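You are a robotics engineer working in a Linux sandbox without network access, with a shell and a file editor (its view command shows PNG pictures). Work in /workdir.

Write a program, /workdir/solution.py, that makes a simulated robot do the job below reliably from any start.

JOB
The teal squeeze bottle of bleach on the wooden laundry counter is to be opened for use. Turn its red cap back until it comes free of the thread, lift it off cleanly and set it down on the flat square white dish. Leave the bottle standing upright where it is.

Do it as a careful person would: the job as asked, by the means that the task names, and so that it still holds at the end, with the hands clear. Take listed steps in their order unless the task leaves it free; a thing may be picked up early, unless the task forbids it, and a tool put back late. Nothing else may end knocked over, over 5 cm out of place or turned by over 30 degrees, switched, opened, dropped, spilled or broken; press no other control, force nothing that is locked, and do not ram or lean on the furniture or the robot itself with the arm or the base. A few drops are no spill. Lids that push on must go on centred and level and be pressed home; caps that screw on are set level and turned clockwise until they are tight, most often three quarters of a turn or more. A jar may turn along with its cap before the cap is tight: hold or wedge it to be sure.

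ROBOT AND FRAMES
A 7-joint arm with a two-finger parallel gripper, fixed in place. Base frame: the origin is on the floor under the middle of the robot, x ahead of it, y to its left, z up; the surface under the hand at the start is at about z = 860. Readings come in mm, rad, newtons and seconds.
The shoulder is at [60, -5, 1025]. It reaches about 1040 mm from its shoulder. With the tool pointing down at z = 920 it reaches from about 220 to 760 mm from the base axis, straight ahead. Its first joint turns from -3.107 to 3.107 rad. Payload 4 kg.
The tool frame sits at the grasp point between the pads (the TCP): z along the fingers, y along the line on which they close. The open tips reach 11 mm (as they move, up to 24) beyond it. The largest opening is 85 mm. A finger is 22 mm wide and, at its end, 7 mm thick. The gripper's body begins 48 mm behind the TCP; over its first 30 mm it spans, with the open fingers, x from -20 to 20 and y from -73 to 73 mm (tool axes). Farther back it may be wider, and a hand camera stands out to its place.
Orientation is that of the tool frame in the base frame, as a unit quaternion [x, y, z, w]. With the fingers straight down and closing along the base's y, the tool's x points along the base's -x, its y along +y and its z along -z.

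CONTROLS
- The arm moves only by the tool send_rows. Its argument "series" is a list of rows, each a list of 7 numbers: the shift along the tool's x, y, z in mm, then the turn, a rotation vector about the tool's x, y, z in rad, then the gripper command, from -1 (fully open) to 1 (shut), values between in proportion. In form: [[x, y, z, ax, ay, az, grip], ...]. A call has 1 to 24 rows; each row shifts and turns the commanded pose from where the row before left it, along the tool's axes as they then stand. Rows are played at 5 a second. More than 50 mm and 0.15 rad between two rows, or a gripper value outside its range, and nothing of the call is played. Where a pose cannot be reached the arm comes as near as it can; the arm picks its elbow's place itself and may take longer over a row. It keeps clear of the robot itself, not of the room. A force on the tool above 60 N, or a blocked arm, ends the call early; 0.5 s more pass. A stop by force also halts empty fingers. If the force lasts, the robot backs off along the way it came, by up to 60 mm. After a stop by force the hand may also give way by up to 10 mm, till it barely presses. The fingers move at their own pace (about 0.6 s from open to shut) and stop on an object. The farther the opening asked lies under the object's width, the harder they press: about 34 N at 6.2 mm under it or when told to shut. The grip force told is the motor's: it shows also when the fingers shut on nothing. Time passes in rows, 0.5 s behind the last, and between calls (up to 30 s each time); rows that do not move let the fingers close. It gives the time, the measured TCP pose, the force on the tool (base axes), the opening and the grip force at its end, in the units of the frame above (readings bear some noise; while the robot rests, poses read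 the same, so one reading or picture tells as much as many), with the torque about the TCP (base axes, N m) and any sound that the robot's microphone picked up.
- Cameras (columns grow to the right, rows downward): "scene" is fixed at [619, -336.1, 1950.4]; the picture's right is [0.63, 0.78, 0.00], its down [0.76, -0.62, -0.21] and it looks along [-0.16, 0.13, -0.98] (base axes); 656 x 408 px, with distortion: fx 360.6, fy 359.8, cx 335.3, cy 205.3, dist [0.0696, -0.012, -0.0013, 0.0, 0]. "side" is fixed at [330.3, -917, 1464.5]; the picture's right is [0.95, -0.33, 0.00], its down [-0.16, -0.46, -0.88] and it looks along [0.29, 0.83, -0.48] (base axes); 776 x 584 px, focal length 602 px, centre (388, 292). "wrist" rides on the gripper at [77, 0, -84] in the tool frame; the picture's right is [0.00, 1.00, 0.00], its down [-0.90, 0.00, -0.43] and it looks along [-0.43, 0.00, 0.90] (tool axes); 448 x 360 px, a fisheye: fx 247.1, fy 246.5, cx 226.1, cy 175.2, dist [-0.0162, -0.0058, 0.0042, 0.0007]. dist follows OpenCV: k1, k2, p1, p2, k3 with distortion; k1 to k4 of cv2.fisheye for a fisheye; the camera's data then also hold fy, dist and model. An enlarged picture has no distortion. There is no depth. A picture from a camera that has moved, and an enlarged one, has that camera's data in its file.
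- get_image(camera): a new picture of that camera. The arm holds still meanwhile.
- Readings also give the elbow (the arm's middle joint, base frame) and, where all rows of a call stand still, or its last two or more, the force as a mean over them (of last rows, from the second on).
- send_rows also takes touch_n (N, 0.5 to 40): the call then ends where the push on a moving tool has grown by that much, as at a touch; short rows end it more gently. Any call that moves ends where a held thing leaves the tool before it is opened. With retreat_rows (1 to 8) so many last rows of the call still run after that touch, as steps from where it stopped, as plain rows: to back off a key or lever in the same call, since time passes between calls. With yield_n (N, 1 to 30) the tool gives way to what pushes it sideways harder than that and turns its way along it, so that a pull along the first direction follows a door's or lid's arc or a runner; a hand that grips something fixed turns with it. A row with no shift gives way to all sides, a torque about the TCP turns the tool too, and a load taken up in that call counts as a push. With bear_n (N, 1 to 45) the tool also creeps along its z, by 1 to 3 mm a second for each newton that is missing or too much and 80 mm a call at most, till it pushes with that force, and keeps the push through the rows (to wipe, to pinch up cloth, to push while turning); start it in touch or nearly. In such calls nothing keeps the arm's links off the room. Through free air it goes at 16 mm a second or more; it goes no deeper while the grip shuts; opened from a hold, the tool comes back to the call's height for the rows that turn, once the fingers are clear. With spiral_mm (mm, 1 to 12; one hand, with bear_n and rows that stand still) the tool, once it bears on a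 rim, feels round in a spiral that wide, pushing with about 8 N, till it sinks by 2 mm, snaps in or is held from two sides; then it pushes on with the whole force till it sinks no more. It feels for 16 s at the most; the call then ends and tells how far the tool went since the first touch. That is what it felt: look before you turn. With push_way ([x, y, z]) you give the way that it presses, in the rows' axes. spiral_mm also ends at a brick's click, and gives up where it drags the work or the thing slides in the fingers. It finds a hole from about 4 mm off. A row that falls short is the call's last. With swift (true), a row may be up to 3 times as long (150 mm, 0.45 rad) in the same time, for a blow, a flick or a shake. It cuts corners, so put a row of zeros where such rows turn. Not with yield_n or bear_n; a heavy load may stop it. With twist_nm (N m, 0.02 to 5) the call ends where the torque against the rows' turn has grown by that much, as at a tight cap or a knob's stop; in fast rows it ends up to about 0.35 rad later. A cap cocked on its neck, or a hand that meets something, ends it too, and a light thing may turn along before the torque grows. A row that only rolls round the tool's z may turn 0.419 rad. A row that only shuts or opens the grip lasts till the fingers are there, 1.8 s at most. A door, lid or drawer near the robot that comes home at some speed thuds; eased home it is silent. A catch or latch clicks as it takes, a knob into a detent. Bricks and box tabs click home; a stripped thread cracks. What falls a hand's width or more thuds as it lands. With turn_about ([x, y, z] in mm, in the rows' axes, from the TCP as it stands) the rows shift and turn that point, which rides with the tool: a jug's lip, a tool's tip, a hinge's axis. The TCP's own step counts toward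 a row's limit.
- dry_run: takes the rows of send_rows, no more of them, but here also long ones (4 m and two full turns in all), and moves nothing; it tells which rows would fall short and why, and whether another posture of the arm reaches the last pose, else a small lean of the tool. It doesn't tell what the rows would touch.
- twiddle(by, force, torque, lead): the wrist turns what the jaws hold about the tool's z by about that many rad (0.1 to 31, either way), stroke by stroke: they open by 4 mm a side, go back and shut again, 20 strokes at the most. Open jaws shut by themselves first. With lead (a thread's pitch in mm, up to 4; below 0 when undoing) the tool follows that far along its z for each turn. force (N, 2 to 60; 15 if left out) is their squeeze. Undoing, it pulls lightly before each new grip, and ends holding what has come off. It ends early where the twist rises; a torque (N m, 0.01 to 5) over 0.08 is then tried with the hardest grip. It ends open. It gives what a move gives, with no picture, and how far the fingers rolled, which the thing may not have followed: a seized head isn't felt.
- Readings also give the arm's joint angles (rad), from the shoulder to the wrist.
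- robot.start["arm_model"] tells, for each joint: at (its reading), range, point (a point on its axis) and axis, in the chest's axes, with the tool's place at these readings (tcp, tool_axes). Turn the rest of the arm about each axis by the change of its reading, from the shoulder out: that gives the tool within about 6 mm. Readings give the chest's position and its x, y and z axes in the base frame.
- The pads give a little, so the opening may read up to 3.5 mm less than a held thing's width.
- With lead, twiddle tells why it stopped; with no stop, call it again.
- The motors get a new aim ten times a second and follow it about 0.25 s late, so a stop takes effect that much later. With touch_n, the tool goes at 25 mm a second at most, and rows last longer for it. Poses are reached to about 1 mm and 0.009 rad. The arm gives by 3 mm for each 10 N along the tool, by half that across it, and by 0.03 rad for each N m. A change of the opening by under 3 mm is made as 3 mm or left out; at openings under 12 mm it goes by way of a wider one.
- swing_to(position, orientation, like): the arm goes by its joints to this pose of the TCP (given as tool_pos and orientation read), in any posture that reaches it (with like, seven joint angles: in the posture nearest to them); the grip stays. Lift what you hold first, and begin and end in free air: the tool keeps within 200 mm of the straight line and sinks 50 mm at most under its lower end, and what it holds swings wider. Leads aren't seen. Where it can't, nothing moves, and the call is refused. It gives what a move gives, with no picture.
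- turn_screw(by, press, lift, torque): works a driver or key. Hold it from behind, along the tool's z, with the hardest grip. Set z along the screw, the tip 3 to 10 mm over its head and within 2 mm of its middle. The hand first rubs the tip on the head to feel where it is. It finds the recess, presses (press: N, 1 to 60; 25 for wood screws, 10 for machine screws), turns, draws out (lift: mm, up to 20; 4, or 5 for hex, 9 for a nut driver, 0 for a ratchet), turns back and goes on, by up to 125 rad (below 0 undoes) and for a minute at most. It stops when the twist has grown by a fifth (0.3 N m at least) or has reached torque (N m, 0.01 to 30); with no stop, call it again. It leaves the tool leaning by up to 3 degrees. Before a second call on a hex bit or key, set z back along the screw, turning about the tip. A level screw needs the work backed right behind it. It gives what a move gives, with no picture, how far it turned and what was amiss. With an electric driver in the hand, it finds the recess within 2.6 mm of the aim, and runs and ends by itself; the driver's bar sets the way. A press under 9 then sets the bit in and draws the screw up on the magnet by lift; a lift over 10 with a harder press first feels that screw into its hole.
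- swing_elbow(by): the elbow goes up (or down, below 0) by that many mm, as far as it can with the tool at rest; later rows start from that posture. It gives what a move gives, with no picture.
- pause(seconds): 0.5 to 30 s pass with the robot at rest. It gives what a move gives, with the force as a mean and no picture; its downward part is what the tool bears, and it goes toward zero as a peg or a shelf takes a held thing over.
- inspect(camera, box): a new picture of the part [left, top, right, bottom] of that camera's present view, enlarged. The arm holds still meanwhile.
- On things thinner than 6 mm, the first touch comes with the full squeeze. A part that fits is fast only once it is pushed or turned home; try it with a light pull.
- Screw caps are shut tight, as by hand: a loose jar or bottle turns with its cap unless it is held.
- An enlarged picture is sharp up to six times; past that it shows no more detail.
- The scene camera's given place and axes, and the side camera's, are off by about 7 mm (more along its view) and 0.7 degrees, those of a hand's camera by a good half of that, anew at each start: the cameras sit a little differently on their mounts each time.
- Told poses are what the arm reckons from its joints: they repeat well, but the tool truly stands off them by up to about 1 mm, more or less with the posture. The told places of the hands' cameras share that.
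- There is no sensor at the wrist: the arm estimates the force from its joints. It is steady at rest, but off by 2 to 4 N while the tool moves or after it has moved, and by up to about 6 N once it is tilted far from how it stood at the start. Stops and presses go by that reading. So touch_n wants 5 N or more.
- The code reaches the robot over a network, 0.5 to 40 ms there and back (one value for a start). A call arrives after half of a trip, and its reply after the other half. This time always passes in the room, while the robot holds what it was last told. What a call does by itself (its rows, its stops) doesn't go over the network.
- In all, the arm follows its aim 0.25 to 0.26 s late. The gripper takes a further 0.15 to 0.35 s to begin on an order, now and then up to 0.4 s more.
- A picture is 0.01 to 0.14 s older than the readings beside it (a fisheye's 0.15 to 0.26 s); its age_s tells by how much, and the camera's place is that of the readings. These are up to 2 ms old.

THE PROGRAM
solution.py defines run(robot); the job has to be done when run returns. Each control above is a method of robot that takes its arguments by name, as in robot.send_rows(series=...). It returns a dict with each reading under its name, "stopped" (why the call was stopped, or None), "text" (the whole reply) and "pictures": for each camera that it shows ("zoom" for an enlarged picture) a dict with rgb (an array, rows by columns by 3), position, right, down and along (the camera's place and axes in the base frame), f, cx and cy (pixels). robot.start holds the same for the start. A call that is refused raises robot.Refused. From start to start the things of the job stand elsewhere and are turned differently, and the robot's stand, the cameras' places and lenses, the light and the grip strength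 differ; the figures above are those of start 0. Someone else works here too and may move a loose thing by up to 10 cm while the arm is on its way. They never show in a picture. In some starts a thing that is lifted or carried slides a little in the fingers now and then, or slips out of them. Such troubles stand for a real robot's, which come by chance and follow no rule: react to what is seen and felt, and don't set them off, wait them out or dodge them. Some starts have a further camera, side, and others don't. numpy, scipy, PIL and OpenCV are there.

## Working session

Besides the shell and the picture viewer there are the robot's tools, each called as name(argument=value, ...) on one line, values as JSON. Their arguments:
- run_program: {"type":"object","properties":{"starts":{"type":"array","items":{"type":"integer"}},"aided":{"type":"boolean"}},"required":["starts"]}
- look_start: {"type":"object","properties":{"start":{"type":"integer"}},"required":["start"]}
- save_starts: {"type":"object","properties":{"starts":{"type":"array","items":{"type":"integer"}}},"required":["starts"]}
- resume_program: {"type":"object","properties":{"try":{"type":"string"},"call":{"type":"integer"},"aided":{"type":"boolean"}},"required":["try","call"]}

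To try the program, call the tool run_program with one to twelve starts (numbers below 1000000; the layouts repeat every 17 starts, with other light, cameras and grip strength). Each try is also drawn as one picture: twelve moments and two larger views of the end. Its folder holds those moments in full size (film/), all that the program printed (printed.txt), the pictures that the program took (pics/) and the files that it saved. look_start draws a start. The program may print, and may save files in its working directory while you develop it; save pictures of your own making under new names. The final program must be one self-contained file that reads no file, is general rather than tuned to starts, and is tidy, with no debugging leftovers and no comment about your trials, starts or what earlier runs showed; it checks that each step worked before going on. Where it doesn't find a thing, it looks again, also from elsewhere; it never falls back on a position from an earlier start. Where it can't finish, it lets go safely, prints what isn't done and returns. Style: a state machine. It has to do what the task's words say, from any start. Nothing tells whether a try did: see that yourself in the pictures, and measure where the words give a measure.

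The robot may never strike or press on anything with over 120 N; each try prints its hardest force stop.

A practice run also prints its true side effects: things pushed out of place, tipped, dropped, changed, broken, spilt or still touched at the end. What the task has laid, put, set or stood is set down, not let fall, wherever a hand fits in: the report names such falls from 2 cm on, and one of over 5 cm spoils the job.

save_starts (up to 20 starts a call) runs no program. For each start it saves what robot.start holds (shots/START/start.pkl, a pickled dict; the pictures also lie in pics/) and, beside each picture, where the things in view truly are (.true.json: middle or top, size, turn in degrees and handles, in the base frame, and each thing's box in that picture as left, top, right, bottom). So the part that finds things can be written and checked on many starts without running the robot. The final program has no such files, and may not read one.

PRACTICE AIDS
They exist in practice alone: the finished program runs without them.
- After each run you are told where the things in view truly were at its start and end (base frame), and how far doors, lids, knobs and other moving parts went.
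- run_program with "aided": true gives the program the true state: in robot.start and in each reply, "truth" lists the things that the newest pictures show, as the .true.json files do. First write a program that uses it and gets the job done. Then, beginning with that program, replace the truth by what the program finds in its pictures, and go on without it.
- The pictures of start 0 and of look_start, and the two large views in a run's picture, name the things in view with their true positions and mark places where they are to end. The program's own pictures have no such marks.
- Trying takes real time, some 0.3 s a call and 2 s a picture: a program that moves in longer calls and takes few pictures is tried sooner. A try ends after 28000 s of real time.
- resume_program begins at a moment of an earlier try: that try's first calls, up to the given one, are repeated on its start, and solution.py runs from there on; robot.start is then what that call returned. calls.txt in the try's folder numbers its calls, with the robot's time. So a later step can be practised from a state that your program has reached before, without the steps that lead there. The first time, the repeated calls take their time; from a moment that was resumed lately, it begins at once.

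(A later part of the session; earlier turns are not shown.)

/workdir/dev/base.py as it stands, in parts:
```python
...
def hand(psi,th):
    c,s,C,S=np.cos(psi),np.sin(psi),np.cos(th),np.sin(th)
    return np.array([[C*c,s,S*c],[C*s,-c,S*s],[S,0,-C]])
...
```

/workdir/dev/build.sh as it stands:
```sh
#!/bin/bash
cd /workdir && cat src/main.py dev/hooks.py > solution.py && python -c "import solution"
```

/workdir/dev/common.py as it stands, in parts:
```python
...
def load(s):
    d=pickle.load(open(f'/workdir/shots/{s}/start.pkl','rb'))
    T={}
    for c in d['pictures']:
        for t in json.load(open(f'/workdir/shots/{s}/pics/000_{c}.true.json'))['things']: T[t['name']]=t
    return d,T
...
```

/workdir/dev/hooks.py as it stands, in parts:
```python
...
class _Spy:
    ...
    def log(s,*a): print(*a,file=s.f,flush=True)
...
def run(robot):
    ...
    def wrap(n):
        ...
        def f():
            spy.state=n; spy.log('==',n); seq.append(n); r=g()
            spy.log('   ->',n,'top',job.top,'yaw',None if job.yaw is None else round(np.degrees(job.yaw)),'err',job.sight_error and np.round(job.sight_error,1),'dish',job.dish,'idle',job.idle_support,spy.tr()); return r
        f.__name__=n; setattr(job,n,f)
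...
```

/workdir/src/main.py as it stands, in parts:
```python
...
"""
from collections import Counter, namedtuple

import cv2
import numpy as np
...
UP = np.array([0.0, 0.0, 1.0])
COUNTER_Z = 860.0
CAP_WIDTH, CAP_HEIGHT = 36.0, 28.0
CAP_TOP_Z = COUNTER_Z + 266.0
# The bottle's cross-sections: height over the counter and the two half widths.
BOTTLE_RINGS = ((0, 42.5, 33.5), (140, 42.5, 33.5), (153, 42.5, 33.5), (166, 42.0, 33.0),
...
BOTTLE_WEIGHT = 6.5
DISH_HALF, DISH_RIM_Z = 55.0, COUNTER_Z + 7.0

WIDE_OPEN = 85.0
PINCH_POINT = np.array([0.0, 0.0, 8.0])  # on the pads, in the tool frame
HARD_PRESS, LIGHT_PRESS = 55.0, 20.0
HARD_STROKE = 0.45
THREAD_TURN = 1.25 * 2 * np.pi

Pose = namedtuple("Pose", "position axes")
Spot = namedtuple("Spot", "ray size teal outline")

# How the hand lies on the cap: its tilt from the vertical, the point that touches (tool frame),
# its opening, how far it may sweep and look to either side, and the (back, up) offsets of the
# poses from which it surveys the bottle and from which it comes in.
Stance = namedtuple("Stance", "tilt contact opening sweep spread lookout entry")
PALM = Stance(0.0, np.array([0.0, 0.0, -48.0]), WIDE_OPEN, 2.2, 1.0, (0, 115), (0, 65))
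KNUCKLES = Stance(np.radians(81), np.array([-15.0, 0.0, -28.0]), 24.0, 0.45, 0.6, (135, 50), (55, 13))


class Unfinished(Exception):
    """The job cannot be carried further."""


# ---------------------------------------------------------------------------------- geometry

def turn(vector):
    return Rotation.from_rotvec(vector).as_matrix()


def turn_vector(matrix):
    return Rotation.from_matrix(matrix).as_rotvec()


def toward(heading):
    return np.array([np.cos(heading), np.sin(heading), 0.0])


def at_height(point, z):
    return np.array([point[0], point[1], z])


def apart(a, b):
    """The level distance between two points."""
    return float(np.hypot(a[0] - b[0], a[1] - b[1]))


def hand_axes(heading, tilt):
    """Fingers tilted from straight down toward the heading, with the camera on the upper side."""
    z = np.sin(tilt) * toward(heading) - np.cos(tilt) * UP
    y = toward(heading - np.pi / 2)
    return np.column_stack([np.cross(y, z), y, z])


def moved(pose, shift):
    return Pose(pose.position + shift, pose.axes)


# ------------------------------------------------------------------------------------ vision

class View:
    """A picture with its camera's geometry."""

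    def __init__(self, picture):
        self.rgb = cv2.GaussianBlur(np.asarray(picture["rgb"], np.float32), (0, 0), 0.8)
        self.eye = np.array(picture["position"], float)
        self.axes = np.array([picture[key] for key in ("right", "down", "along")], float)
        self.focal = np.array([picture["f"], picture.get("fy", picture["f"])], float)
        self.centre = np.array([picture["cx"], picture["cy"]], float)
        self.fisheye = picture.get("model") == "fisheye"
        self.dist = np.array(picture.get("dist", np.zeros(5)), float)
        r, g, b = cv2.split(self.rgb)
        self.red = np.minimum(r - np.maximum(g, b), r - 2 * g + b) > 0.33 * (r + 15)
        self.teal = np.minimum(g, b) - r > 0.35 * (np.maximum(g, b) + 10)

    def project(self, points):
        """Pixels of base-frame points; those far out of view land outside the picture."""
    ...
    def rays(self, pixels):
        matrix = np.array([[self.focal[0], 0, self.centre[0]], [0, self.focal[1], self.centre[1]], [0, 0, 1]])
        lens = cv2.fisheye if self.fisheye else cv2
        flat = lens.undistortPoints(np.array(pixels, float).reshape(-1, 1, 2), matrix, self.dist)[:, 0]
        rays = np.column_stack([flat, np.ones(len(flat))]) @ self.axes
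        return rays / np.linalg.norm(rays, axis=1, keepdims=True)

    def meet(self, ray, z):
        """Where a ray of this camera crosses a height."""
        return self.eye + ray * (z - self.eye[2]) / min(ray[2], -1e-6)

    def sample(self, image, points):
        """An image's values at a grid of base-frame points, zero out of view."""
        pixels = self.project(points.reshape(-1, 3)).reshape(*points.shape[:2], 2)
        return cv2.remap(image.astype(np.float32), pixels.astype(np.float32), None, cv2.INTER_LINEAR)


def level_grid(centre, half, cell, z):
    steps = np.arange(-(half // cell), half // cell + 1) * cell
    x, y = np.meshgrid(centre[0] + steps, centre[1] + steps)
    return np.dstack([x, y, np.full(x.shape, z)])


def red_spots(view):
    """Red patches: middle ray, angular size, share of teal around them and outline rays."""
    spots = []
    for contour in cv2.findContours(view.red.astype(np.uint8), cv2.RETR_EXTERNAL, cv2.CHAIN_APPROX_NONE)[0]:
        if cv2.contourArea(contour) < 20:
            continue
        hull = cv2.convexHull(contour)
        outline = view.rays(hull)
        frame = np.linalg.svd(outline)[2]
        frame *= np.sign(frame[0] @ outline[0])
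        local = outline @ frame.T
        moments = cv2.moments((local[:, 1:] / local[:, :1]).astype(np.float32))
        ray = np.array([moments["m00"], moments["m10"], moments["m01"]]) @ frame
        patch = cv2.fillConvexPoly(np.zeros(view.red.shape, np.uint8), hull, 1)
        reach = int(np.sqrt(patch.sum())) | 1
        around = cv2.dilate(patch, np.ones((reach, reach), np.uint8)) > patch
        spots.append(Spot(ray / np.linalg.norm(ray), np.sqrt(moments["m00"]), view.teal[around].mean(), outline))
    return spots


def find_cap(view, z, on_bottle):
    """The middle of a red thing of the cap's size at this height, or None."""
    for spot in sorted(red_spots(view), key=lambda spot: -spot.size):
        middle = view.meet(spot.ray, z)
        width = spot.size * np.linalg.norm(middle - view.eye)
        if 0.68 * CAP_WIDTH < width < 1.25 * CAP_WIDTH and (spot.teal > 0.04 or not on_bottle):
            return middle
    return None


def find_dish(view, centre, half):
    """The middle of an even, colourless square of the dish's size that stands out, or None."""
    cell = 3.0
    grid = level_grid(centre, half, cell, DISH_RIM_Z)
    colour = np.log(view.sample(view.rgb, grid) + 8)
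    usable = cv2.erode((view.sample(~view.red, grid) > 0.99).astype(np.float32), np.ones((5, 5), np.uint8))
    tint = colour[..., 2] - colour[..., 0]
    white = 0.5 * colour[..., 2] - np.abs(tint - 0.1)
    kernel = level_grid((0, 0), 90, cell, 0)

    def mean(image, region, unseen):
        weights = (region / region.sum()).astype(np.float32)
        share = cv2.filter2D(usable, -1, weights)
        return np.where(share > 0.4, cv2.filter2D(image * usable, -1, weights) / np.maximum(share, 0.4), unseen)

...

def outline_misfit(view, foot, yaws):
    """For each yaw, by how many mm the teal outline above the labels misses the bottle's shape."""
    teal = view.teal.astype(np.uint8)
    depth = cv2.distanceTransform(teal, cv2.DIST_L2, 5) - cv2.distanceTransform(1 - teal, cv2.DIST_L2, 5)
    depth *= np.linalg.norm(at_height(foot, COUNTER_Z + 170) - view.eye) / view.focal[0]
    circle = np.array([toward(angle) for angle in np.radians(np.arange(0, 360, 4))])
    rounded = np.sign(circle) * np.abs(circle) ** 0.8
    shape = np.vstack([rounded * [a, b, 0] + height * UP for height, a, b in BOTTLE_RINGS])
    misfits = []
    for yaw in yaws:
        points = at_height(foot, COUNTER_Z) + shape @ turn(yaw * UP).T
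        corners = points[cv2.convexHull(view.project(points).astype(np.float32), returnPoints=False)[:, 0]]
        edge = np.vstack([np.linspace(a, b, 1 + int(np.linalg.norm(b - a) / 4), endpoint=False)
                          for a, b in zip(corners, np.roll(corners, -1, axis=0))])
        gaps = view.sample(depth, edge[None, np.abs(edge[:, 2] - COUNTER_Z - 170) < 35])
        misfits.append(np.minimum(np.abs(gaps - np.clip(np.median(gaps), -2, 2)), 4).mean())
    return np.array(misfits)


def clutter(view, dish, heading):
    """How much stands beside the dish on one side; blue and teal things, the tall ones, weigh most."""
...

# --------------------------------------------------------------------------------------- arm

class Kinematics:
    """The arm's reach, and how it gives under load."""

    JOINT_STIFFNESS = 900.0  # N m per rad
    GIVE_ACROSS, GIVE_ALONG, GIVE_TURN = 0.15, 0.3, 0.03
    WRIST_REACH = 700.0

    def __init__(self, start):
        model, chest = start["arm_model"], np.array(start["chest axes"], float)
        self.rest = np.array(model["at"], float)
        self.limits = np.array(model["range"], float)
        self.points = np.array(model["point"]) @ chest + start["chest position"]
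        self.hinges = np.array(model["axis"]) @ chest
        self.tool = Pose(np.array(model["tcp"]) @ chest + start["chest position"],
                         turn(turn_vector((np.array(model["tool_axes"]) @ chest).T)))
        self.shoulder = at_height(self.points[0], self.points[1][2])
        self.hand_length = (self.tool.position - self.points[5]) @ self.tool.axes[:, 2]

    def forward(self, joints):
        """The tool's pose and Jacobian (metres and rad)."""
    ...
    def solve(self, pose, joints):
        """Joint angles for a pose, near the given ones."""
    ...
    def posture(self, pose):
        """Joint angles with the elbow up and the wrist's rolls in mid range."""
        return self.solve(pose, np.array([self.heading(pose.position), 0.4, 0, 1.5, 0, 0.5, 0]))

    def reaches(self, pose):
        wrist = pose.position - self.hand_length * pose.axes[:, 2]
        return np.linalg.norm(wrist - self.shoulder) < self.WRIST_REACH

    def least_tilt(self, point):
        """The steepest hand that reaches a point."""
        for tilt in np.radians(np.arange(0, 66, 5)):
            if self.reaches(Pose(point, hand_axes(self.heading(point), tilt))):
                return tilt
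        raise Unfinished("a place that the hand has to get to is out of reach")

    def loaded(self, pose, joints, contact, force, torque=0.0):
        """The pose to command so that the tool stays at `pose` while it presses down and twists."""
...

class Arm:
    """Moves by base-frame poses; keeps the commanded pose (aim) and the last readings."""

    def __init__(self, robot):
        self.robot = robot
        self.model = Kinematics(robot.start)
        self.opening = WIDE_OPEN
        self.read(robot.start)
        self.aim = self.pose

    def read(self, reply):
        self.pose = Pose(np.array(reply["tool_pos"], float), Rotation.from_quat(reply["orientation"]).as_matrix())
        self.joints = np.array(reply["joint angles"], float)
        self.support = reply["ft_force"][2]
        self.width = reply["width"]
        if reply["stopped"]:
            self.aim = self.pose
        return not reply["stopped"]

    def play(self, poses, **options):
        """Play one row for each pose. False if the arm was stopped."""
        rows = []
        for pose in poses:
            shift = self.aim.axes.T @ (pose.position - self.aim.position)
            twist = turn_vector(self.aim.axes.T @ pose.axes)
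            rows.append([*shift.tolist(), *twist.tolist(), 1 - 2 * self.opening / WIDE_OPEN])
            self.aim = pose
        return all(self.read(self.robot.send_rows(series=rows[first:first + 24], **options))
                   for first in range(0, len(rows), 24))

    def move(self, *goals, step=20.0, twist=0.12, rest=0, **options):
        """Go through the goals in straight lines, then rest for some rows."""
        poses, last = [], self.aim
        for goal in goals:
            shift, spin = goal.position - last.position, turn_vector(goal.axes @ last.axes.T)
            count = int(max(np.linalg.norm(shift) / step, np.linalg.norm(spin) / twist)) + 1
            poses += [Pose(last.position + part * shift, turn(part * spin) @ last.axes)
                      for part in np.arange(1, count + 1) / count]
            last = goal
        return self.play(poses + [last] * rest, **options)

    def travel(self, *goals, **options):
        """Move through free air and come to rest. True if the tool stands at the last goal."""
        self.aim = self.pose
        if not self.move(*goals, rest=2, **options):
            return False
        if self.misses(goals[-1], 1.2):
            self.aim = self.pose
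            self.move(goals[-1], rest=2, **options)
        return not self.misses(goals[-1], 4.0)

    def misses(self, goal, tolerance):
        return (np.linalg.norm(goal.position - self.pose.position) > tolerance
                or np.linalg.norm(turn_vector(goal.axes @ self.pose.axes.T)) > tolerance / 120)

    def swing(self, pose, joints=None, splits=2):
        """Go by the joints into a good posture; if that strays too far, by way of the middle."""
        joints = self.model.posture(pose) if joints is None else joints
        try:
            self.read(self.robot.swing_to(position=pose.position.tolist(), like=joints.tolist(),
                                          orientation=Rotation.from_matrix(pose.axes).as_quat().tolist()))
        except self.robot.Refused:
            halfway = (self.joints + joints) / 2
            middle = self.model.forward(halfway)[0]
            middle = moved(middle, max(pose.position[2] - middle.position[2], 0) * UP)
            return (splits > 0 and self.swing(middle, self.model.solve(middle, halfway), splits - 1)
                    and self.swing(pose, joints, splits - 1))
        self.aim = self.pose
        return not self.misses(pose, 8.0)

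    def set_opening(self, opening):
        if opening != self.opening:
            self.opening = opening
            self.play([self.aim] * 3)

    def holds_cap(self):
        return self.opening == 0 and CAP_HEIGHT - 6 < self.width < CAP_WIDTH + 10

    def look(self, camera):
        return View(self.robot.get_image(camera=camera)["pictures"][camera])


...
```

```bash
cd /workdir && cp src/main.py dev/main_v1.py && python - <<'E'
s=open('src/main.py').read()
def between(a,b): return s[s.index(a):s.index(b)]
def rep(a,b):
    global s
    assert s.count(a)==1,(s.count(a),a)
    s=s.replace(a,b)
rep(between("# The bottle's cross-sections","DISH_HALF, DISH_RIM_Z"),'''# Cross-sections, each a height and two half widths: from the cap's middle, from the bottle's foot.
CAP_RINGS = ((-14, 17.7, 17.7), (12.5, 17.7, 17.7), (14, 16.2, 16.2))
BOTTLE_RINGS = ((0, 43, 34), (120, 43, 34), (156, 43, 34), (169, 41.5, 33), (200, 29, 22.5), (228, 14, 14))
BOTTLE_WEIGHT = 6.5
''')
rep('"ray size teal outline"','"ray size teal"')
rep("(135, 50), (55, 13))","(112, 50), (55, 13))")
rep('''    """The job cannot be carried further."""
''','''    """The job cannot be carried further."""


class Hindered(Exception):
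    """The arm did not get where it was sent."""


class Slipped(Exception):
    """The cap has left the fingers."""
''')
rep('''def moved(pose, shift):
    return Pose(pose.position + shift, pose.axes)
''','''def moved(pose, shift):
    return Pose(pose.position + shift, pose.axes)


def solid(rings, roundness=1.0):
    """Points on a solid's cross-sections; a roundness under 1 makes them squarer than ellipses."""
    circle = np.array([toward(angle) for angle in np.radians(np.arange(0, 360, 4))])
    section = np.sign(circle) * np.abs(circle) ** roundness
    return np.vstack([section * [a, b, 0] + height * UP for height, a, b in rings])


CAP, BOTTLE = solid(CAP_RINGS), solid(BOTTLE_RINGS, 0.75)
''')
rep('''    def __init__(self, picture):
''','''    def __init__(self, picture, shift=0.0):
''')
rep('''np.array(picture["position"], float)''','''np.array(picture["position"], float) + shift''')
rep('''        self.red = np.minimum''','''        self.redness, self.tealness = r - g, (g + b) / 2 - r
        self.red = np.minimum''')
rep(between("def red_spots","def find_dish(view"),'''def red_spots(view):
    """Compact red patches, the largest first: middle ray, angular size and share of teal around."""
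    spots = []
    for contour in cv2.findContours(view.red.astype(np.uint8), cv2.RETR_EXTERNAL, cv2.CHAIN_APPROX_NONE)[0]:
        hull = cv2.convexHull(contour)
        if cv2.contourArea(contour) < 20 or cv2.contourArea(hull) < 1.3 * cv2.minEnclosingCircle(hull)[1] ** 2:
            continue
        outline = view.rays(hull)
        frame = np.linalg.svd(outline)[2]
        frame *= np.sign(frame[0] @ outline[0])
        local = outline @ frame.T
        moments = cv2.moments((local[:, 1:] / local[:, :1]).astype(np.float32))
        ray = np.array([moments["m00"], moments["m10"], moments["m01"]]) @ frame
        patch = cv2.fillConvexPoly(np.zeros(view.red.shape, np.uint8), hull, 1)
        reach = int(np.sqrt(patch.sum())) | 1
        around = cv2.dilate(patch, np.ones((reach, reach), np.uint8)) > patch
        spots.append(Spot(ray / np.linalg.norm(ray), np.sqrt(moments["m00"]), view.teal[around].mean()))
    return sorted(spots, key=lambda spot: -spot.size)


def cap_sized(view, spot, middle):
    return 0.68 < spot.size * np.linalg.norm(middle - view.eye) / CAP_WIDTH < 1.25


def find_cap(view, *heights, on_bottle=False):
    """The middle of a red thing that has the cap's size at one of these heights, or None."""
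    for spot in red_spots(view):
        for z in heights:
            middle = view.meet(spot.ray, z)
            if cap_sized(view, spot, middle) and (spot.teal > 0.04 or not on_bottle):
                return middle
    return None


def cross_sight_cap(first, second):
    """The middle of a red thing of the cap's size where the rays of two views cross, or None."""
    for a, b in product(red_spots(first), red_spots(second)):
        reach = np.linalg.lstsq(np.column_stack([a.ray, -b.ray]), second.eye - first.eye, rcond=None)[0]
        middle = first.eye + reach[0] * a.ray
        miss = np.linalg.norm(second.eye + reach[1] * b.ray - middle)
        if reach[0] > 0 and miss < 10 and cap_sized(first, a, middle):
            return middle
    return None


def outline_gaps(view, image, points, reach, heights=(-np.inf, np.inf)):
    """Along a convex solid's outline: the outward normals, and how many pixels out the image falls."""
    pixels = view.project(points)
    hull = cv2.convexHull(pixels.astype(np.float32), returnPoints=False)[:, 0]
    corners = np.column_stack([pixels, points[:, 2]])[np.r_[hull, hull[0]]]
    run_length = np.r_[0, np.cumsum(np.linalg.norm(np.diff(corners[:, :2], axis=0), axis=1))]
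    stations = np.linspace(0, run_length[-1], 150, endpoint=False)
    x, y, z = (np.interp(stations, run_length, column) for column in corners.T)
    normals = np.column_stack([np.roll(y, -1) - np.roll(y, 1), np.roll(x, 1) - np.roll(x, -1)])
    normals /= np.linalg.norm(normals, axis=1, keepdims=True)
    steps = np.linspace(-reach, reach, 8 * reach + 1)
    probes = np.column_stack([x, y])[:, None] + steps[:, None] * normals[:, None]
    profiles = cv2.remap(image, probes.astype(np.float32), None, cv2.INTER_CUBIC)
    gaps = steps[4:-4][(profiles[:, :-8] - profiles[:, 8:]).argmax(axis=1)]
    return np.column_stack([normals, gaps])[(z > heights[0]) & (z < heights[1])]


def fit_outline(gaps):
    """The shift in pixels that, with some swelling, closes an outline's gaps, and the misfit left."""
    terms, weights = np.column_stack([gaps[:, :2], np.ones(len(gaps))]), np.ones(len(gaps))
    for _ in range(10):
        fit = np.linalg.lstsq(terms * weights[:, None], gaps[:, 2] * weights, rcond=None)[0]
        weights = 1 / np.hypot(1, (terms @ fit - gaps[:, 2]) / 0.7)
    return fit[:2], -np.log(weights).mean()


def fit_cap(view, middle, shape=CAP):
    """The cap's middle by its edges, which glare does not shift, and the misfit of this shape."""
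    for reach in (7, 4):
        shift, misfit = fit_outline(outline_gaps(view, view.redness, middle + shape, reach))
        middle = view.meet(view.rays(view.project(middle) + shift)[0], middle[2])
    return middle, misfit


def lying_axis(view, middle):
    """The heading of the cap's axis if it lies on its side, or None if it stands."""
    shapes = {heading: CAP @ turn(np.pi / 2 * toward(heading + np.pi / 2)).T
              for heading in np.radians(np.arange(0, 180, 15))}
    shapes[None] = CAP
    return min(shapes, key=lambda heading: fit_cap(view, middle, shapes[heading])[1])


def bottle_yaw(sights):
    """The heading of the oval bottle's long axis, from its shoulders' outline in several views."""
    def misfit(yaw):
        shape = BOTTLE @ turn(yaw * UP).T
        return fit_outline(np.vstack([
            outline_gaps(view, view.tealness, at_height(middle, COUNTER_Z) + shape, 5, COUNTER_Z + np.r_[130, 205])
            for view, middle in sights]))[1]
    return min(np.radians(np.arange(0, 180, 2)), key=misfit)


def standing_bottle(view, place):
    """The place if teal shoulders show there at the height of a standing bottle's, or None."""
    return place if view.sample(view.teal, level_grid(place, 24, 4, COUNTER_Z + 180)).mean() > 0.3 else None


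''')
rep(between("def outline_misfit","# --------------------------------------------------------------------------------------- arm"),'''def clutter(view, place, heading):
    """How much stands beside a place on one side; blue and teal things, the tall ones, weigh most."""
    out, across = np.meshgrid(np.arange(60, 165, 5), np.arange(-70, 71, 5))
    points = place + out[..., None] * toward(heading) + across[..., None] * toward(heading + np.pi / 2)
    tint = np.log((view.rgb[..., 2] + 8) / (view.rgb[..., 0] + 8))
    return float(np.clip(view.sample(tint, points) + 0.2, 0, 1).mean())


''')
rep("from collections import Counter, namedtuple\n","from collections import Counter, namedtuple\nfrom itertools import product\n")
rep("    WRIST_REACH = 700.0\n","    LEAST_ELBOW_BEND = 0.37\n")
rep('''        self.limits = np.array(model["range"], float)
''','''        self.limits = np.array(model["range"], float) + [0.02, -0.02]
        self.limits[3, 0] = self.LEAST_ELBOW_BEND
''')
rep('''        self.hand_length = (self.tool.position - self.points[5]) @ self.tool.axes[:, 2]
''','')
rep(between("    def reaches","    def least_tilt"),'''    def reaches(self, pose):
        return not misses(self.forward(self.posture(pose))[0], pose, 1.2)

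    def drawn_in(self, pose):
        """The pose, moved toward the shoulder as far as needed to be within reach."""
        inward = -toward(self.heading(pose.position))
        nearer = (moved(pose, distance * inward) for distance in range(0, 300, 10))
        return next(filter(self.reaches, nearer), pose)

''')
rep('''def solid(rings''','''def misses(pose, goal, tolerance):
    return (np.linalg.norm(goal.position - pose.position) > tolerance
            or np.linalg.norm(turn_vector(goal.axes @ pose.axes.T)) > tolerance / 120)


def solid(rings''')
s=s[:s.index("class Arm:")]+'''class Arm:
    """Moves by base-frame poses; keeps the commanded pose (aim) and the last readings."""

    def __init__(self, robot):
        self.robot = robot
        self.model = Kinematics(robot.start)
        self.opening = WIDE_OPEN
        self.holding = False
        self.camera_shift = np.zeros(3)  # corrects the wrist camera's given place, in tool axes
        self.read(robot.start)
        self.aim = self.pose

    def read(self, reply):
        self.pose = Pose(np.array(reply["tool_pos"], float), Rotation.from_quat(reply["orientation"]).as_matrix())
        self.joints = np.array(reply["joint angles"], float)
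        self.support = reply["ft_force"][2]
        self.width = reply["width"]
        if reply["stopped"]:
            self.aim = self.pose
        if self.holding and not self.cap_wide():
            self.holding, self.aim = False, self.pose
            raise Slipped
        return not reply["stopped"]

    def play(self, poses, **options):
        """Play one row for each pose. False if the arm was stopped."""
        rows = []
        for pose in poses:
            shift = self.aim.axes.T @ (pose.position - self.aim.position)
            twist = turn_vector(self.aim.axes.T @ pose.axes)
            rows.append([*shift.tolist(), *twist.tolist(), 1 - 2 * self.opening / WIDE_OPEN])
            self.aim = pose
        return all(self.read(self.robot.send_rows(series=rows[first:first + 24], **options))
                   for first in range(0, len(rows), 24))

    def move(self, *goals, step=20.0, twist=0.12, rest=0, **options):
        """Go through the goals in straight lines, then rest for some rows."""
        poses, last = [], self.aim
        for goal in goals:
            shift, spin = goal.position - last.position, turn_vector(goal.axes @ last.axes.T)
            count = int(max(np.linalg.norm(shift) / step, np.linalg.norm(spin) / twist)) + 1
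            poses += [Pose(last.position + part * shift, turn(part * spin) @ last.axes)
                      for part in np.arange(1, count + 1) / count]
            last = goal
        return self.play(poses + [last] * rest, **options)

    def travel(self, *goals, **options):
        """Move through free air and come to rest. True if the tool stands at the last goal."""
        self.aim = self.pose
        if not self.move(*goals, rest=2, **options):
            return False
        if misses(self.pose, goals[-1], 1.2):
            self.aim = self.pose
            self.move(goals[-1], rest=2, **options)
        return not misses(self.pose, goals[-1], 4.0)

    def swing(self, pose, joints=None, splits=2):
        """Go by the joints into a good posture; if that strays too far, by way of the middle."""
        joints = self.model.posture(pose) if joints is None else joints
        try:
            self.read(self.robot.swing_to(position=pose.position.tolist(), like=joints.tolist(),
                                          orientation=Rotation.from_matrix(pose.axes).as_quat().tolist()))
        except self.robot.Refused:
            halfway = (self.joints + joints) / 2
            middle = self.model.forward(halfway)[0]
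            middle = moved(middle, max(pose.position[2] - middle.position[2], 0) * UP)
            return (splits > 0 and self.swing(middle, self.model.solve(middle, halfway), splits - 1)
                    and self.swing(pose, joints, splits - 1))
        self.aim = self.pose
        return not misses(self.pose, pose, 8.0)

    def set_opening(self, opening):
        if opening != self.opening:
            self.opening, self.holding = opening, False
            self.play([self.aim] * 3)

    def cap_wide(self):
        return CAP_HEIGHT - 6 < self.width < CAP_WIDTH + 12

    def grip(self):
        self.set_opening(0.0)
        self.holding = self.cap_wide()
        return self.holding

    def look(self, camera="wrist"):
        shift = self.pose.axes @ self.camera_shift if camera == "wrist" else 0.0
        return View(self.robot.get_image(camera=camera)["pictures"][camera], shift)

    def correct_camera(self, view, seen, true):
        """Learn from a point that the wrist camera has just shown off its true place."""
        ray = (seen - view.eye) / np.linalg.norm(seen - view.eye)
        self.camera_shift += self.pose.axes.T @ np.cross(ray, np.cross(true - seen, ray))


# --------------------------------------------------------------------------------------- job

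class Job:
    """The state machine: each state is a method that returns the next one, or None at the end."""

    MOST_VISITS = 8          # of any state but measure_bottle, which stands between the others
    CLEAR_Z = CAP_TOP_Z + 110  # from here the hand may swing over everything on the counter

    def __init__(self, robot):
        self.robot = robot
        self.arm = Arm(robot)
        self.model = self.arm.model
        self.ahead = self.model.heading(self.arm.pose.position)
        self.fixed_cameras = [name for name in ("scene", "side") if name in robot.start["pictures"]]
        self.to_do = "unscrewing the cap, lifting it off and setting it on the dish"
        self.top = None          # the middle of the cap's top while it is on the bottle
        self.stance = None
        self.place = None        # the bottle's place and yaw as last measured
        self.yaw = None
        self.bottle_turn = 0.0   # how far the hand has turned the bottle along
        self.loosened = False
        self.turn_left = THREAD_TURN
        self.lifted = False
        self.idle_support = 0.0  # the upward force that is read with a free hand
        self.hard_press = HARD_PRESS
        self.pinch = None        # the pose in which the cap was last taken, and its tilt
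        self.pinch_tilt = None
        self.dish = None
        self.loose_cap = None
        self.overview = None     # the last view from above of the dish or the loose cap
        self.bad_headings = []   # those at which the hand did not get down

    def run(self):
        state, visits = self.find_bottle, Counter()
        try:
            while state:
                visits[state] += state != self.measure_bottle
                if visits[state] > self.MOST_VISITS:
                    raise Unfinished(f"the step '{state.__name__}' keeps failing")
                try:
                    state = state()
                except Slipped:
                    state = self.find_loose_cap
                except Hindered:
                    state = self.start_over
            print("Done: the cap lies on the dish and the bottle stands open in its place.")
        except (Unfinished, self.robot.Refused) as reason:
            self.let_go()
            print(f"Not done: {self.to_do} ({reason}).")

    # ---- states

    def find_bottle(self):
        middle = self.search(lambda view: find_cap(view, CAP_TOP_Z - CAP_HEIGHT / 2, on_bottle=True),
                             "the capped bottle")
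        self.top = at_height(middle, CAP_TOP_Z if self.top is None else self.top[2])
        self.take_stance()
        return self.measure_bottle

    def measure_bottle(self):
        """Check the last strokes: the cap has turned on its thread if the bottle has not turned."""
        sights = self.survey()
        if not sights:
            return self.find_bottle
        yaw = bottle_yaw(sights)
        if self.place is None or apart(self.place, self.top) > 15:
            self.loosened = False
        else:
            along = (yaw - self.yaw + np.pi / 2) % np.pi - np.pi / 2
            self.bottle_turn += along
            self.loosened &= abs(along) < 0.65 * HARD_STROKE
        self.place, self.yaw = self.top, yaw
        if abs(self.bottle_turn) > np.radians(20):
            return self.turn_bottle_back
        if not self.loosened:
            return self.loosen
        return self.unscrew if self.turn_left > 0.1 else self.pinch_cap

    def loosen(self):
        """Break the cap loose under a hard press, then try whether a light one is enough."""
        if self.land():
            if self.bear_on(-HARD_STROKE) and self.hard_stroke(-HARD_STROKE) and self.hard_stroke(0.0):
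                self.ease_off(HARD_STROKE)
                self.loosened = self.light_stroke(0.0, HARD_STROKE)
            self.leave_cap()
        return self.measure_bottle

    def turn_bottle_back(self):
        """Under a light press the bottle follows its cap."""
        if self.land():
            self.turn_lightly(-self.bottle_turn)
            self.loosened, self.turn_left = False, THREAD_TURN
            self.leave_cap()
        return self.measure_bottle

    def unscrew(self):
        if self.land():
            self.turn_left -= self.turn_lightly(self.turn_left)
            self.leave_cap()
        return self.measure_bottle

    def pinch_cap(self):
        self.pinch_tilt = self.model.least_tilt(self.top + 55 * UP)
        heading = self.model.heading(self.top)
        self.pinch = self.pinch_pose(self.top, heading)
        if self.stance is KNUCKLES:
            self.swing_over(moved(self.pinch, -110 * toward(heading)))
        self.arm.set_opening(60.0)
        self.go(moved(self.pinch, 45 * UP))
        view, middle = self.sight_cap()
        if middle is None or apart(middle, self.top) > 14:
            return self.find_bottle
        self.arm.correct_camera(view, middle, at_height(self.top, middle[2]))
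        return self.lift_cap if self.take_cap() else self.find_bottle

    def lift_cap(self):
        """Pull a little first: a cap that is still on its thread brings the bottle along."""
        before = self.arm.look()
        self.arm.move(moved(self.pinch, TRIAL_LIFT * UP), step=3, rest=3)
        after = self.arm.look()
        receded = np.sum(before.teal ^ after.teal) > 0.1 * np.sum(before.teal)
        if not receded or self.idle_support - self.arm.support > 0.75 * BOTTLE_WEIGHT:
            self.arm.move(self.pinch, step=2, rest=1)
            self.release()
            self.loosened, self.turn_left = False, THREAD_TURN
            return self.find_bottle
        self.lifted, self.to_do = True, "setting the cap on the dish"
        self.arm.move(moved(self.pinch, 45 * UP), step=5)
        return self.find_dish

    def find_dish(self):
        middle = self.model.shoulder + 300 * toward(self.ahead)
        self.dish = self.search(lambda view: find_dish(view, middle, 720), "the dish")
        return self.aim_at_dish

    def aim_at_dish(self):
        self.overview = self.look_down(self.dish)
        dish = find_dish(self.overview, self.dish, 240)
        if dish is None:
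            self.stand_aside()
            return self.find_dish
        shift, self.dish = apart(dish, self.dish), dish
        return self.set_down if shift < 40 else self.aim_at_dish

    def set_down(self):
        heading = self.clearest_heading(self.dish)
        self.come_down(self.pinch_pose(at_height(self.dish, COUNTER_Z + 120), heading), heading)
        dish = find_dish(self.arm.look(), self.dish, 120)
        if dish is None or apart(dish, self.dish) > 25:
            return self.aim_at_dish
        rest = self.pinch_pose(at_height(dish, COUNTER_Z + CAP_HEIGHT), heading)
        self.come_down(moved(rest, 25 * UP), heading)
        if not self.lower(rest):
            return self.aim_at_dish
        self.release()
        return self.verify

    def verify(self):
        view = self.look_down(self.dish)
        dish, cap = find_dish(view, self.dish, 240), find_cap(view, DISH_RIM_Z + 11)
        if cap is None or apart(cap, self.dish if dish is None else dish) > DISH_HALF - CAP_WIDTH / 2 - 4:
            return self.find_loose_cap
        self.to_do = "making sure that the bottle still stands"
        self.search(lambda view: standing_bottle(view, self.place), "the bottle in its place")
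        return None

    def find_loose_cap(self):
        """Look for a cap that has left the fingers, and measure its place from two viewpoints."""
        heights = COUNTER_Z + np.array([16, 100, 180, 250])
        rough = self.search(lambda view: find_cap(view, *heights), "the cap")
        side = self.look_down(rough, aside=self.side_step)
        self.overview = self.look_down(rough)
        self.loose_cap = cross_sight_cap(self.overview, side)
        if self.loose_cap is None:
            self.side_step *= -1
            return self.find_loose_cap
        if self.loose_cap[2] < COUNTER_Z - 40:
            raise Unfinished("the cap has fallen off the counter")
        if self.loose_cap[2] > CAP_TOP_Z - 50 and not self.lifted:
            return self.find_bottle
        self.lifted, self.to_do = True, "setting the cap on the dish"
        return self.pick_up_cap

    def pick_up_cap(self):
        middle = self.loose_cap
        if middle[2] < COUNTER_Z + 38:
            middle = at_height(middle, COUNTER_Z + 16)
        self.pinch_tilt = self.model.least_tilt(middle + 110 * UP)
        heading = self.clearest_heading(middle, lying_axis(self.overview, middle))
        self.arm.set_opening(66.0)
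        self.come_down(self.pinch_pose(middle + 75 * UP, heading), heading)
        seen = find_cap(self.arm.look(), middle[2])
        if seen is None or apart(seen, middle) > 30:
            return self.find_loose_cap
        self.pinch = self.pinch_pose(seen + 13 * UP, heading)
        self.go(moved(self.pinch, 45 * UP), touch_n=12)
        if not self.take_cap():
            self.bad_headings.append(heading)
            return self.find_loose_cap
        self.rise()
        return self.find_dish

    def start_over(self):
        self.rise()
        if self.arm.holding:
            return self.find_dish
        return self.find_loose_cap if self.lifted else self.find_bottle

    # ---- looking

    def search(self, finder, name):
        """Look with the fixed cameras; failing that, again with all cameras from several places."""
        for offset in (None, 0.0, -0.7, 0.7):
            cameras = self.fixed_cameras
            if offset is not None:
                heading = self.ahead + offset
                lookout = at_height(self.model.shoulder + 450 * toward(heading), self.CLEAR_Z + 60)
                self.swing_over(Pose(lookout, hand_axes(heading, np.radians(35))))
                self.arm.move(rest=2)
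                cameras = cameras + ["wrist"]
            for camera in cameras:
                found = finder(self.arm.look(camera))
                if found is not None and apart(found, self.model.shoulder) < 1050:
                    return found
        raise Unfinished(f"{name} is not to be seen")

    def sight_cap(self):
        """A view from the wrist, and the middle of the cap on the bottle in it, or None."""
        view = self.arm.look()
        middle = find_cap(view, self.top[2] - CAP_HEIGHT / 2, on_bottle=True)
        return view, None if middle is None else fit_cap(view, middle)[0]

    def survey(self):
        """Measure the cap's place from three sides. Gives the sights, or None if it isn't there.

        The camera's own error turns with the hand, which tells it apart from the cap's place.
        """
        self.arm.set_opening(WIDE_OPEN)
        yaws = np.array([1, 0, -1]) * self.stance.spread
        for _ in range(4):
            sights = []
            for yaw in yaws:
                self.go(self.lookout(yaw))
                view, middle = self.sight_cap()
                if middle is None or apart(middle, self.top) > 70:
                    return None
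                sights.append((view, middle))
            seen = np.array([complex(*middle[:2]) for _, middle in sights])
            terms = np.column_stack([np.ones(3), np.exp(1j * yaws)])
            fit = np.linalg.lstsq(terms, seen, rcond=None)[0]
            if np.abs(terms @ fit - seen).max() > 1.5:
                self.top = at_height(middle, self.top[2])
                continue
            before, self.top = self.top, np.array([fit[0].real, fit[0].imag, self.top[2]])
            if apart(before, self.top) < 12:
                self.arm.correct_camera(view, middle, at_height(self.top, middle[2]))
                return sights
        return None

    def look_down(self, place, aside=0.0):
        """A view from the wrist, with the fingers pointing at a place from above."""
        heading, distance = self.model.heading(place), apart(place, self.model.shoulder) - 30
        out = np.clip(distance, 290, 500)
        point = self.model.shoulder + out * toward(heading) + aside * toward(heading + np.pi / 2)
        self.rise(CAP_TOP_Z + 45)
        self.go(Pose(at_height(point, CAP_TOP_Z + 60), hand_axes(heading, np.arctan2(max(distance - out, 0), 320))))
        return self.arm.look()

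    def clearest_heading(self, place, axis=None):
        """The hand's heading at a place that keeps its overhanging side off the things nearby."""
        radial, tilted = self.model.heading(place), self.pinch_tilt > np.radians(12)
        offsets = (0.9, 1.3, 0.45, 0.0) if tilted else (2.4, 2.0, 1.6, 1.2, 0.8, 0.4, 0.0)
        headings = [radial + sign * offset for offset in offsets for sign in (-1, 1)]

        def risk(heading):
            overhang = heading + np.pi * tilted
            return (round(clutter(self.overview, place, overhang), 2)
                    + max(1 - apart(place + 100 * toward(overhang), self.place) / 130, 0)
                    + sum(abs(heading - bad) < 0.5 for bad in self.bad_headings)
                    + (0 if axis is None else 0.3 * abs(np.sin(heading - axis)))
                    + 9 * (not self.model.reaches(self.pinch_pose(place + 110 * UP, heading))))
        return min(headings, key=risk)

    # ---- moving about

    def go(self, *goals, **options):
        if not self.arm.travel(*goals, **options):
            raise Hindered

    def rise(self, z=CLEAR_Z):
        """Get up to a height, drawing in toward the robot where the wall may be near."""
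        now = self.arm.pose
        if now.position[2] < z - 5:
            back = np.clip(apart(now.position, self.model.shoulder) - 600, 0, 70)
            goal = at_height(now.position - back * toward(self.model.heading(now.position)), z)
            self.arm.travel(self.model.drawn_in(Pose(goal, now.axes)))

    def swing_over(self, pose):
        self.rise()
        if not self.arm.swing(self.model.drawn_in(moved(pose, max(self.CLEAR_Z - pose.position[2], 0) * UP))):
            raise Hindered

    def stand_aside(self):
        heading = self.model.heading(self.dish)
        heading += 0.7 if heading < self.ahead else -0.7
        self.swing_over(Pose(self.model.shoulder + 380 * toward(heading), hand_axes(heading, 0.0)))

    def come_down(self, pose, heading):
        """Get over a pose at the present height and sink to it, ready to stop at a touch."""
        over = self.model.drawn_in(Pose(at_height(pose.position, self.arm.pose.position[2]), pose.axes))
        if not (self.arm.travel(over) and self.arm.travel(pose, touch_n=12)):
            self.bad_headings.append(heading)
            raise Hindered

    # ---- pressing and turning

    def take_stance(self):
        """The palm lies on a cap that an upright hand reaches, the knuckles on one farther out."""
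        self.stance = PALM
        if not self.model.reaches(self.on_cap(0.0, *PALM.entry)):
            self.stance = KNUCKLES
        self.swing_over(self.on_cap(0.0, self.stance.lookout[0] + 60, self.stance.lookout[1]))

    def on_cap(self, yaw, back=0.0, up=0.0):
        """The pose in which the hand lies on the cap, or one that is offset from it."""
        heading = self.model.heading(self.top) + yaw
        axes = hand_axes(heading, self.stance.tilt)
        return Pose(self.top - axes @ self.stance.contact - back * toward(heading) + up * UP, axes)

    def lookout(self, yaw):
        """The pose from which the bottle is surveyed; nearer to it if the arm's reach asks so."""
        for offset in np.linspace(self.stance.lookout, self.stance.entry, 9):
            if self.model.reaches(self.on_cap(0.0, *1.1 * offset)):
                break
        return self.on_cap(yaw, *offset)

    def pressing(self, yaw, force, torque=0.0):
        return self.model.loaded(self.on_cap(yaw), self.arm.joints, self.stance.contact, force, torque)

    def contact_height(self):
        return (self.arm.pose.position + self.arm.pose.axes @ self.stance.contact)[2]

    def land(self):
        """Take a last look, feel for the cap's top and hover over it. False if it isn't there."""
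        self.go(self.on_cap(0.0, *self.stance.entry))
        middle = self.sight_cap()[1]
        if middle is None or apart(middle, self.top) > 8:
            self.go(self.lookout(0.0))
            return False
        self.arm.set_opening(self.stance.opening)
        felt = self.arm.travel(self.on_cap(0.0, up=6), step=5, touch_n=10)
        self.idle_support = self.arm.support
        felt = felt and not self.arm.move(self.on_cap(0.0, up=-14), step=2, touch_n=7)
        if felt and abs(self.contact_height() - self.top[2]) < 5:
            self.top = at_height(self.top, self.contact_height())
            self.go(self.on_cap(0.0, up=5))
            return True
        self.go(moved(self.arm.pose, 6 * UP), self.on_cap(0.0, *self.stance.entry), self.lookout(0.0), step=10)
        return False

    def leave_cap(self):
        self.arm.travel(moved(self.arm.pose, max(self.top[2] + 5 - self.contact_height(), 0) * UP))
        self.hover_to(0.0)
        self.go(self.on_cap(0.0, *self.stance.entry), self.lookout(0.0), step=12)

    def hover_to(self, yaw):
        """Swing the hand round the cap's axis, just clear of its top."""
        now = turn_vector(self.arm.pose.axes @ self.on_cap(0.0).axes.T)[2]
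        yaws = np.linspace(now, yaw, 2 + int(abs(yaw - now) / 0.13))
        return self.arm.move(*(self.on_cap(part, up=5) for part in yaws), twist=0.14)

    def bear_on(self, yaw):
        """Press lightly on the cap; True if it is felt to bear the hand."""
        return (self.hover_to(yaw)
                and self.arm.move(self.on_cap(yaw), self.pressing(yaw, LIGHT_PRESS), step=6, rest=1)
                and self.arm.support - self.idle_support > LIGHT_PRESS / 2)

    def ease_off(self, yaw):
        self.arm.move(self.on_cap(yaw), self.on_cap(yaw, up=5), step=8)

    def hard_stroke(self, start):
        """Press hard, turn and ease off again, all in one call: the arm gives too far to rest so."""
        force, end = self.hard_press - max(self.idle_support - 1, 0), start + HARD_STROKE
        poses = [self.pressing(start, part * force) for part in (0.6, 0.8, 0.92, 0.98, 1, 1)]
        poses += [self.pressing(yaw, force, 0.4) for yaw in [*np.linspace(start, end, 13), end]]
        poses += [self.pressing(end, load) for load in (0.75 * force, 0.5 * force, LIGHT_PRESS, LIGHT_PRESS)]
        if self.arm.play(poses):
            return True
        self.hard_press -= 2.5
        return False

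    def light_stroke(self, start, end):
        """Turn the cap under a light press, following it up its thread."""
        yaws = np.linspace(start, end, 2 + int(abs(end - start) / self.stance.pace))
        if not (self.bear_on(start) and self.arm.play([self.pressing(yaw, LIGHT_PRESS) for yaw in yaws[1:]])):
            return False
        if abs(self.contact_height() - self.top[2]) > 5:
            return False
        self.top = at_height(self.top, self.contact_height())
        self.ease_off(end)
        return True

    def turn_lightly(self, angle):
        """Turn the cap stroke by stroke; gives the angle done."""
        count = int(np.ceil(abs(angle) / (2 * self.stance.sweep)))
        for done in range(count):
            if not self.light_stroke(-angle / count / 2, angle / count / 2):
                return angle * done / count
        return angle

    # ---- holding

    def pinch_pose(self, top, heading):
        """The pads on the sides of a standing cap, their tips just short of its lower edge."""
        axes = hand_axes(heading, self.pinch_tilt)
        return Pose(at_height(top - axes @ PINCH_POINT, top[2] - 1.5), axes)

    def take_cap(self):
        """Come down to the pinch pose and shut the fingers. True if they hold the cap."""
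        if self.arm.travel(self.pinch, step=5, touch_n=10):
            self.arm.move(moved(self.pinch, TRIAL_LIFT * UP), step=3, rest=3)
            self.idle_support = self.arm.support
            self.arm.move(self.pinch, step=4, rest=1)
            if self.arm.grip():
                return True
        self.release()
        return False

    def lower(self, rest):
        """Lower the cap gently to a pose. True if it has met something there."""
        for _ in range(3):
            touched = not self.arm.move(moved(rest, -14 * UP), step=1.7, touch_n=6)
            if self.arm.pose.position[2] < rest.position[2] + 14:
                break
        return touched

    def release(self):
        self.arm.set_opening(max(self.arm.opening, 56.0))
        self.arm.move(moved(self.arm.aim, 45 * UP), step=8)

    def let_go(self):
        """Set a cap that is still held back where it was taken, and get the hand clear."""
        try:
            if self.arm.holding:
                self.rise(CAP_TOP_Z + 45)
                self.come_down(moved(self.pinch, 30 * UP), self.ahead)
                if self.lower(self.pinch):
                    self.release()
            self.rise()
        except (Hindered, Slipped, self.robot.Refused):
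            print("The hand could not be brought clear.")


def run(robot):
    Job(robot).run()
'''
rep('''        self.bad_headings = []''','''        self.side_step = 80.0    # between the two viewpoints over a loose cap
        self.bad_headings = []''')
rep(between("# How the hand lies on the cap","class Unfinished"),'''# How the hand lies on the cap: its tilt from the vertical, the point that touches (tool frame),
# its opening, its turn for each row, how far it may sweep and look to either side, and the
# (back, up) offsets of the poses from which it surveys the bottle and from which it comes in.
Stance = namedtuple("Stance", "tilt contact opening pace sweep spread lookout entry")
PALM = Stance(0.0, np.array([0.0, 0.0, -48.0]), WIDE_OPEN, 0.1, 2.2, 1.0, (0, 115), (0, 65))
KNUCKLES = Stance(np.radians(81), np.array([-15.0, 0.0, -28.0]), 24.0, 0.06, 0.45, 0.6, (135, 50), (55, 13))


''')
rep("THREAD_TURN = 1.25 * 2 * np.pi\n","THREAD_TURN = 1.25 * 2 * np.pi\nTRIAL_LIFT = 14.0\n")
open('src/main.py','w').write(s)
h=open('dev/hooks.py').read()
h=h.replace("""'err',job.sight_error and np.round(job.sight_error,1)""","""'turn',round(np.degrees(job.bottle_turn)),'cam',job.arm.camera_shift,'loose',job.loose_cap""")
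open('dev/hooks.py','w').write(h)
E
dev/build.sh; cat > dev/t5.py <<'E'
import sys,pickle,time;sys.path.insert(0,'/workdir/src')
from main import *
class R: start=pickle.load(open('/workdir/shots/0/start.pkl','rb'))
j=Job(R);m=j.model
for r in [280,300,350,400,450,500,520,540,560,570,580,590,600,620,650,700,800,850,900,940]:
    t=time.time();j.top=at_height(m.shoulder+r*toward(.3),CAP_TOP_Z);j.stance=PALM
    if not m.reaches(j.on_cap(0,*PALM.entry)): j.stance=KNUCKLES
    lo=j.lookout(0);p=j.on_cap(0,j.stance.lookout[0]+60,j.stance.lookout[1]);p=moved(p,(j.CLEAR_Z-p.position[2])*UP);d=m.drawn_in(p)
    try: tl=np.degrees(m.least_tilt(j.top+55*UP))
    except Exception: tl=None
    print(r,'P' if j.stance is PALM else 'K',(lo.position-j.on_cap(0).position).round(),m.reaches(lo),'swing',m.reaches(d),round(apart(p.position,d.position)),'tilt',tl,m.posture(lo).round(2),round(time.time()-t,2))
E
python dev/t5.py
```

```text
280 P [  0.   0. 115.] True swing True 0 tilt 0.0 [ 0.29 -0.07 -0.    1.45 -0.    1.76  0.01] 0.01
300 P [  0.   0. 115.] True swing True 0 tilt 0.0 [ 0.29 -0.02 -0.    1.41 -0.    1.75  0.  ] 0.01
350 P [  0.   0. 115.] True swing True 0 tilt 0.0 [ 0.3   0.1  -0.    1.28  0.    1.76  0.  ] 0.01
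400 P [  0.   0. 115.] True swing True 0 tilt 0.0 [ 0.3   0.22  0.    1.13 -0.    1.79  0.  ] 0.01
450 P [  0.   0. 115.] True swing True 0 tilt 0.0 [ 0.3   0.36  0.01  0.95 -0.    1.84  0.01] 0.01
500 P [  0.   0. 115.] True swing True 0 tilt 0.0 [ 0.3   0.51  0.02  0.7  -0.01  1.93  0.01] 0.01
520 P [  0.   0. 109.] True swing True 10 tilt 0.0 [ 0.3   0.57  0.02  0.61 -0.01  1.96  0.01] 0.02
540 P [ 0.  0. 96.] True swing True 30 tilt 0.0 [ 0.3   0.63  0.02  0.55 -0.01  1.96  0.01] 0.04
560 P [ 0.  0. 78.] True swing True 50 tilt 5.0 [ 0.3   0.69  0.02  0.51 -0.01  1.95  0.01] 0.07
570 P [ 0.  0. 71.] True swing True 60 tilt 5.0 [ 0.3   0.72  0.02  0.46 -0.02  1.96  0.01] 0.08
580 P [ 0.  0. 65.] True swing True 70 tilt 5.0 [ 0.3   0.76  0.02  0.41 -0.02  1.97  0.01] 0.1
590 K [-129.  -40.   50.] True swing True 0 tilt 10.0 [ 0.27 -0.14 -0.02  2.43  0.02 -0.56 -0.02] 0.02
600 K [-129.  -40.   50.] True swing True 0 tilt 10.0 [ 0.27 -0.11 -0.02  2.4   0.02 -0.57 -0.02] 0.02
620 K [-129.  -40.   50.] True swing True 0 tilt 14.999999999999998 [ 0.27 -0.06 -0.02  2.36  0.01 -0.57 -0.01] 0.03
650 K [-129.  -40.   50.] True swing True 0 tilt 20.0 [ 0.28  0.01 -0.02  2.29  0.01 -0.58 -0.01] 0.03
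700 K [-129.  -40.   50.] True swing True 0 tilt 25.0 [ 0.28  0.13 -0.01  2.16  0.01 -0.56 -0.  ] 0.04
800 K [-129.  -40.   50.] True swing True 0 tilt 40.0 [ 0.29  0.33 -0.01  1.88  0.   -0.48 -0.  ] 0.05
850 K [-129.  -40.   50.] True swing True 0 tilt 50.0 [ 0.29  0.43 -0.01  1.72  0.   -0.42  0.  ] 0.06
900 K [-129.  -40.   50.] True swing True 0 tilt 59.99999999999999 [ 0.29  0.53 -0.01  1.54  0.   -0.35  0.  ] 0.07
940 K [-129.  -40.   50.] True swing True 0 tilt 65.0 [ 0.29  0.62 -0.01  1.39  0.   -0.28  0.  ] 0.08
```

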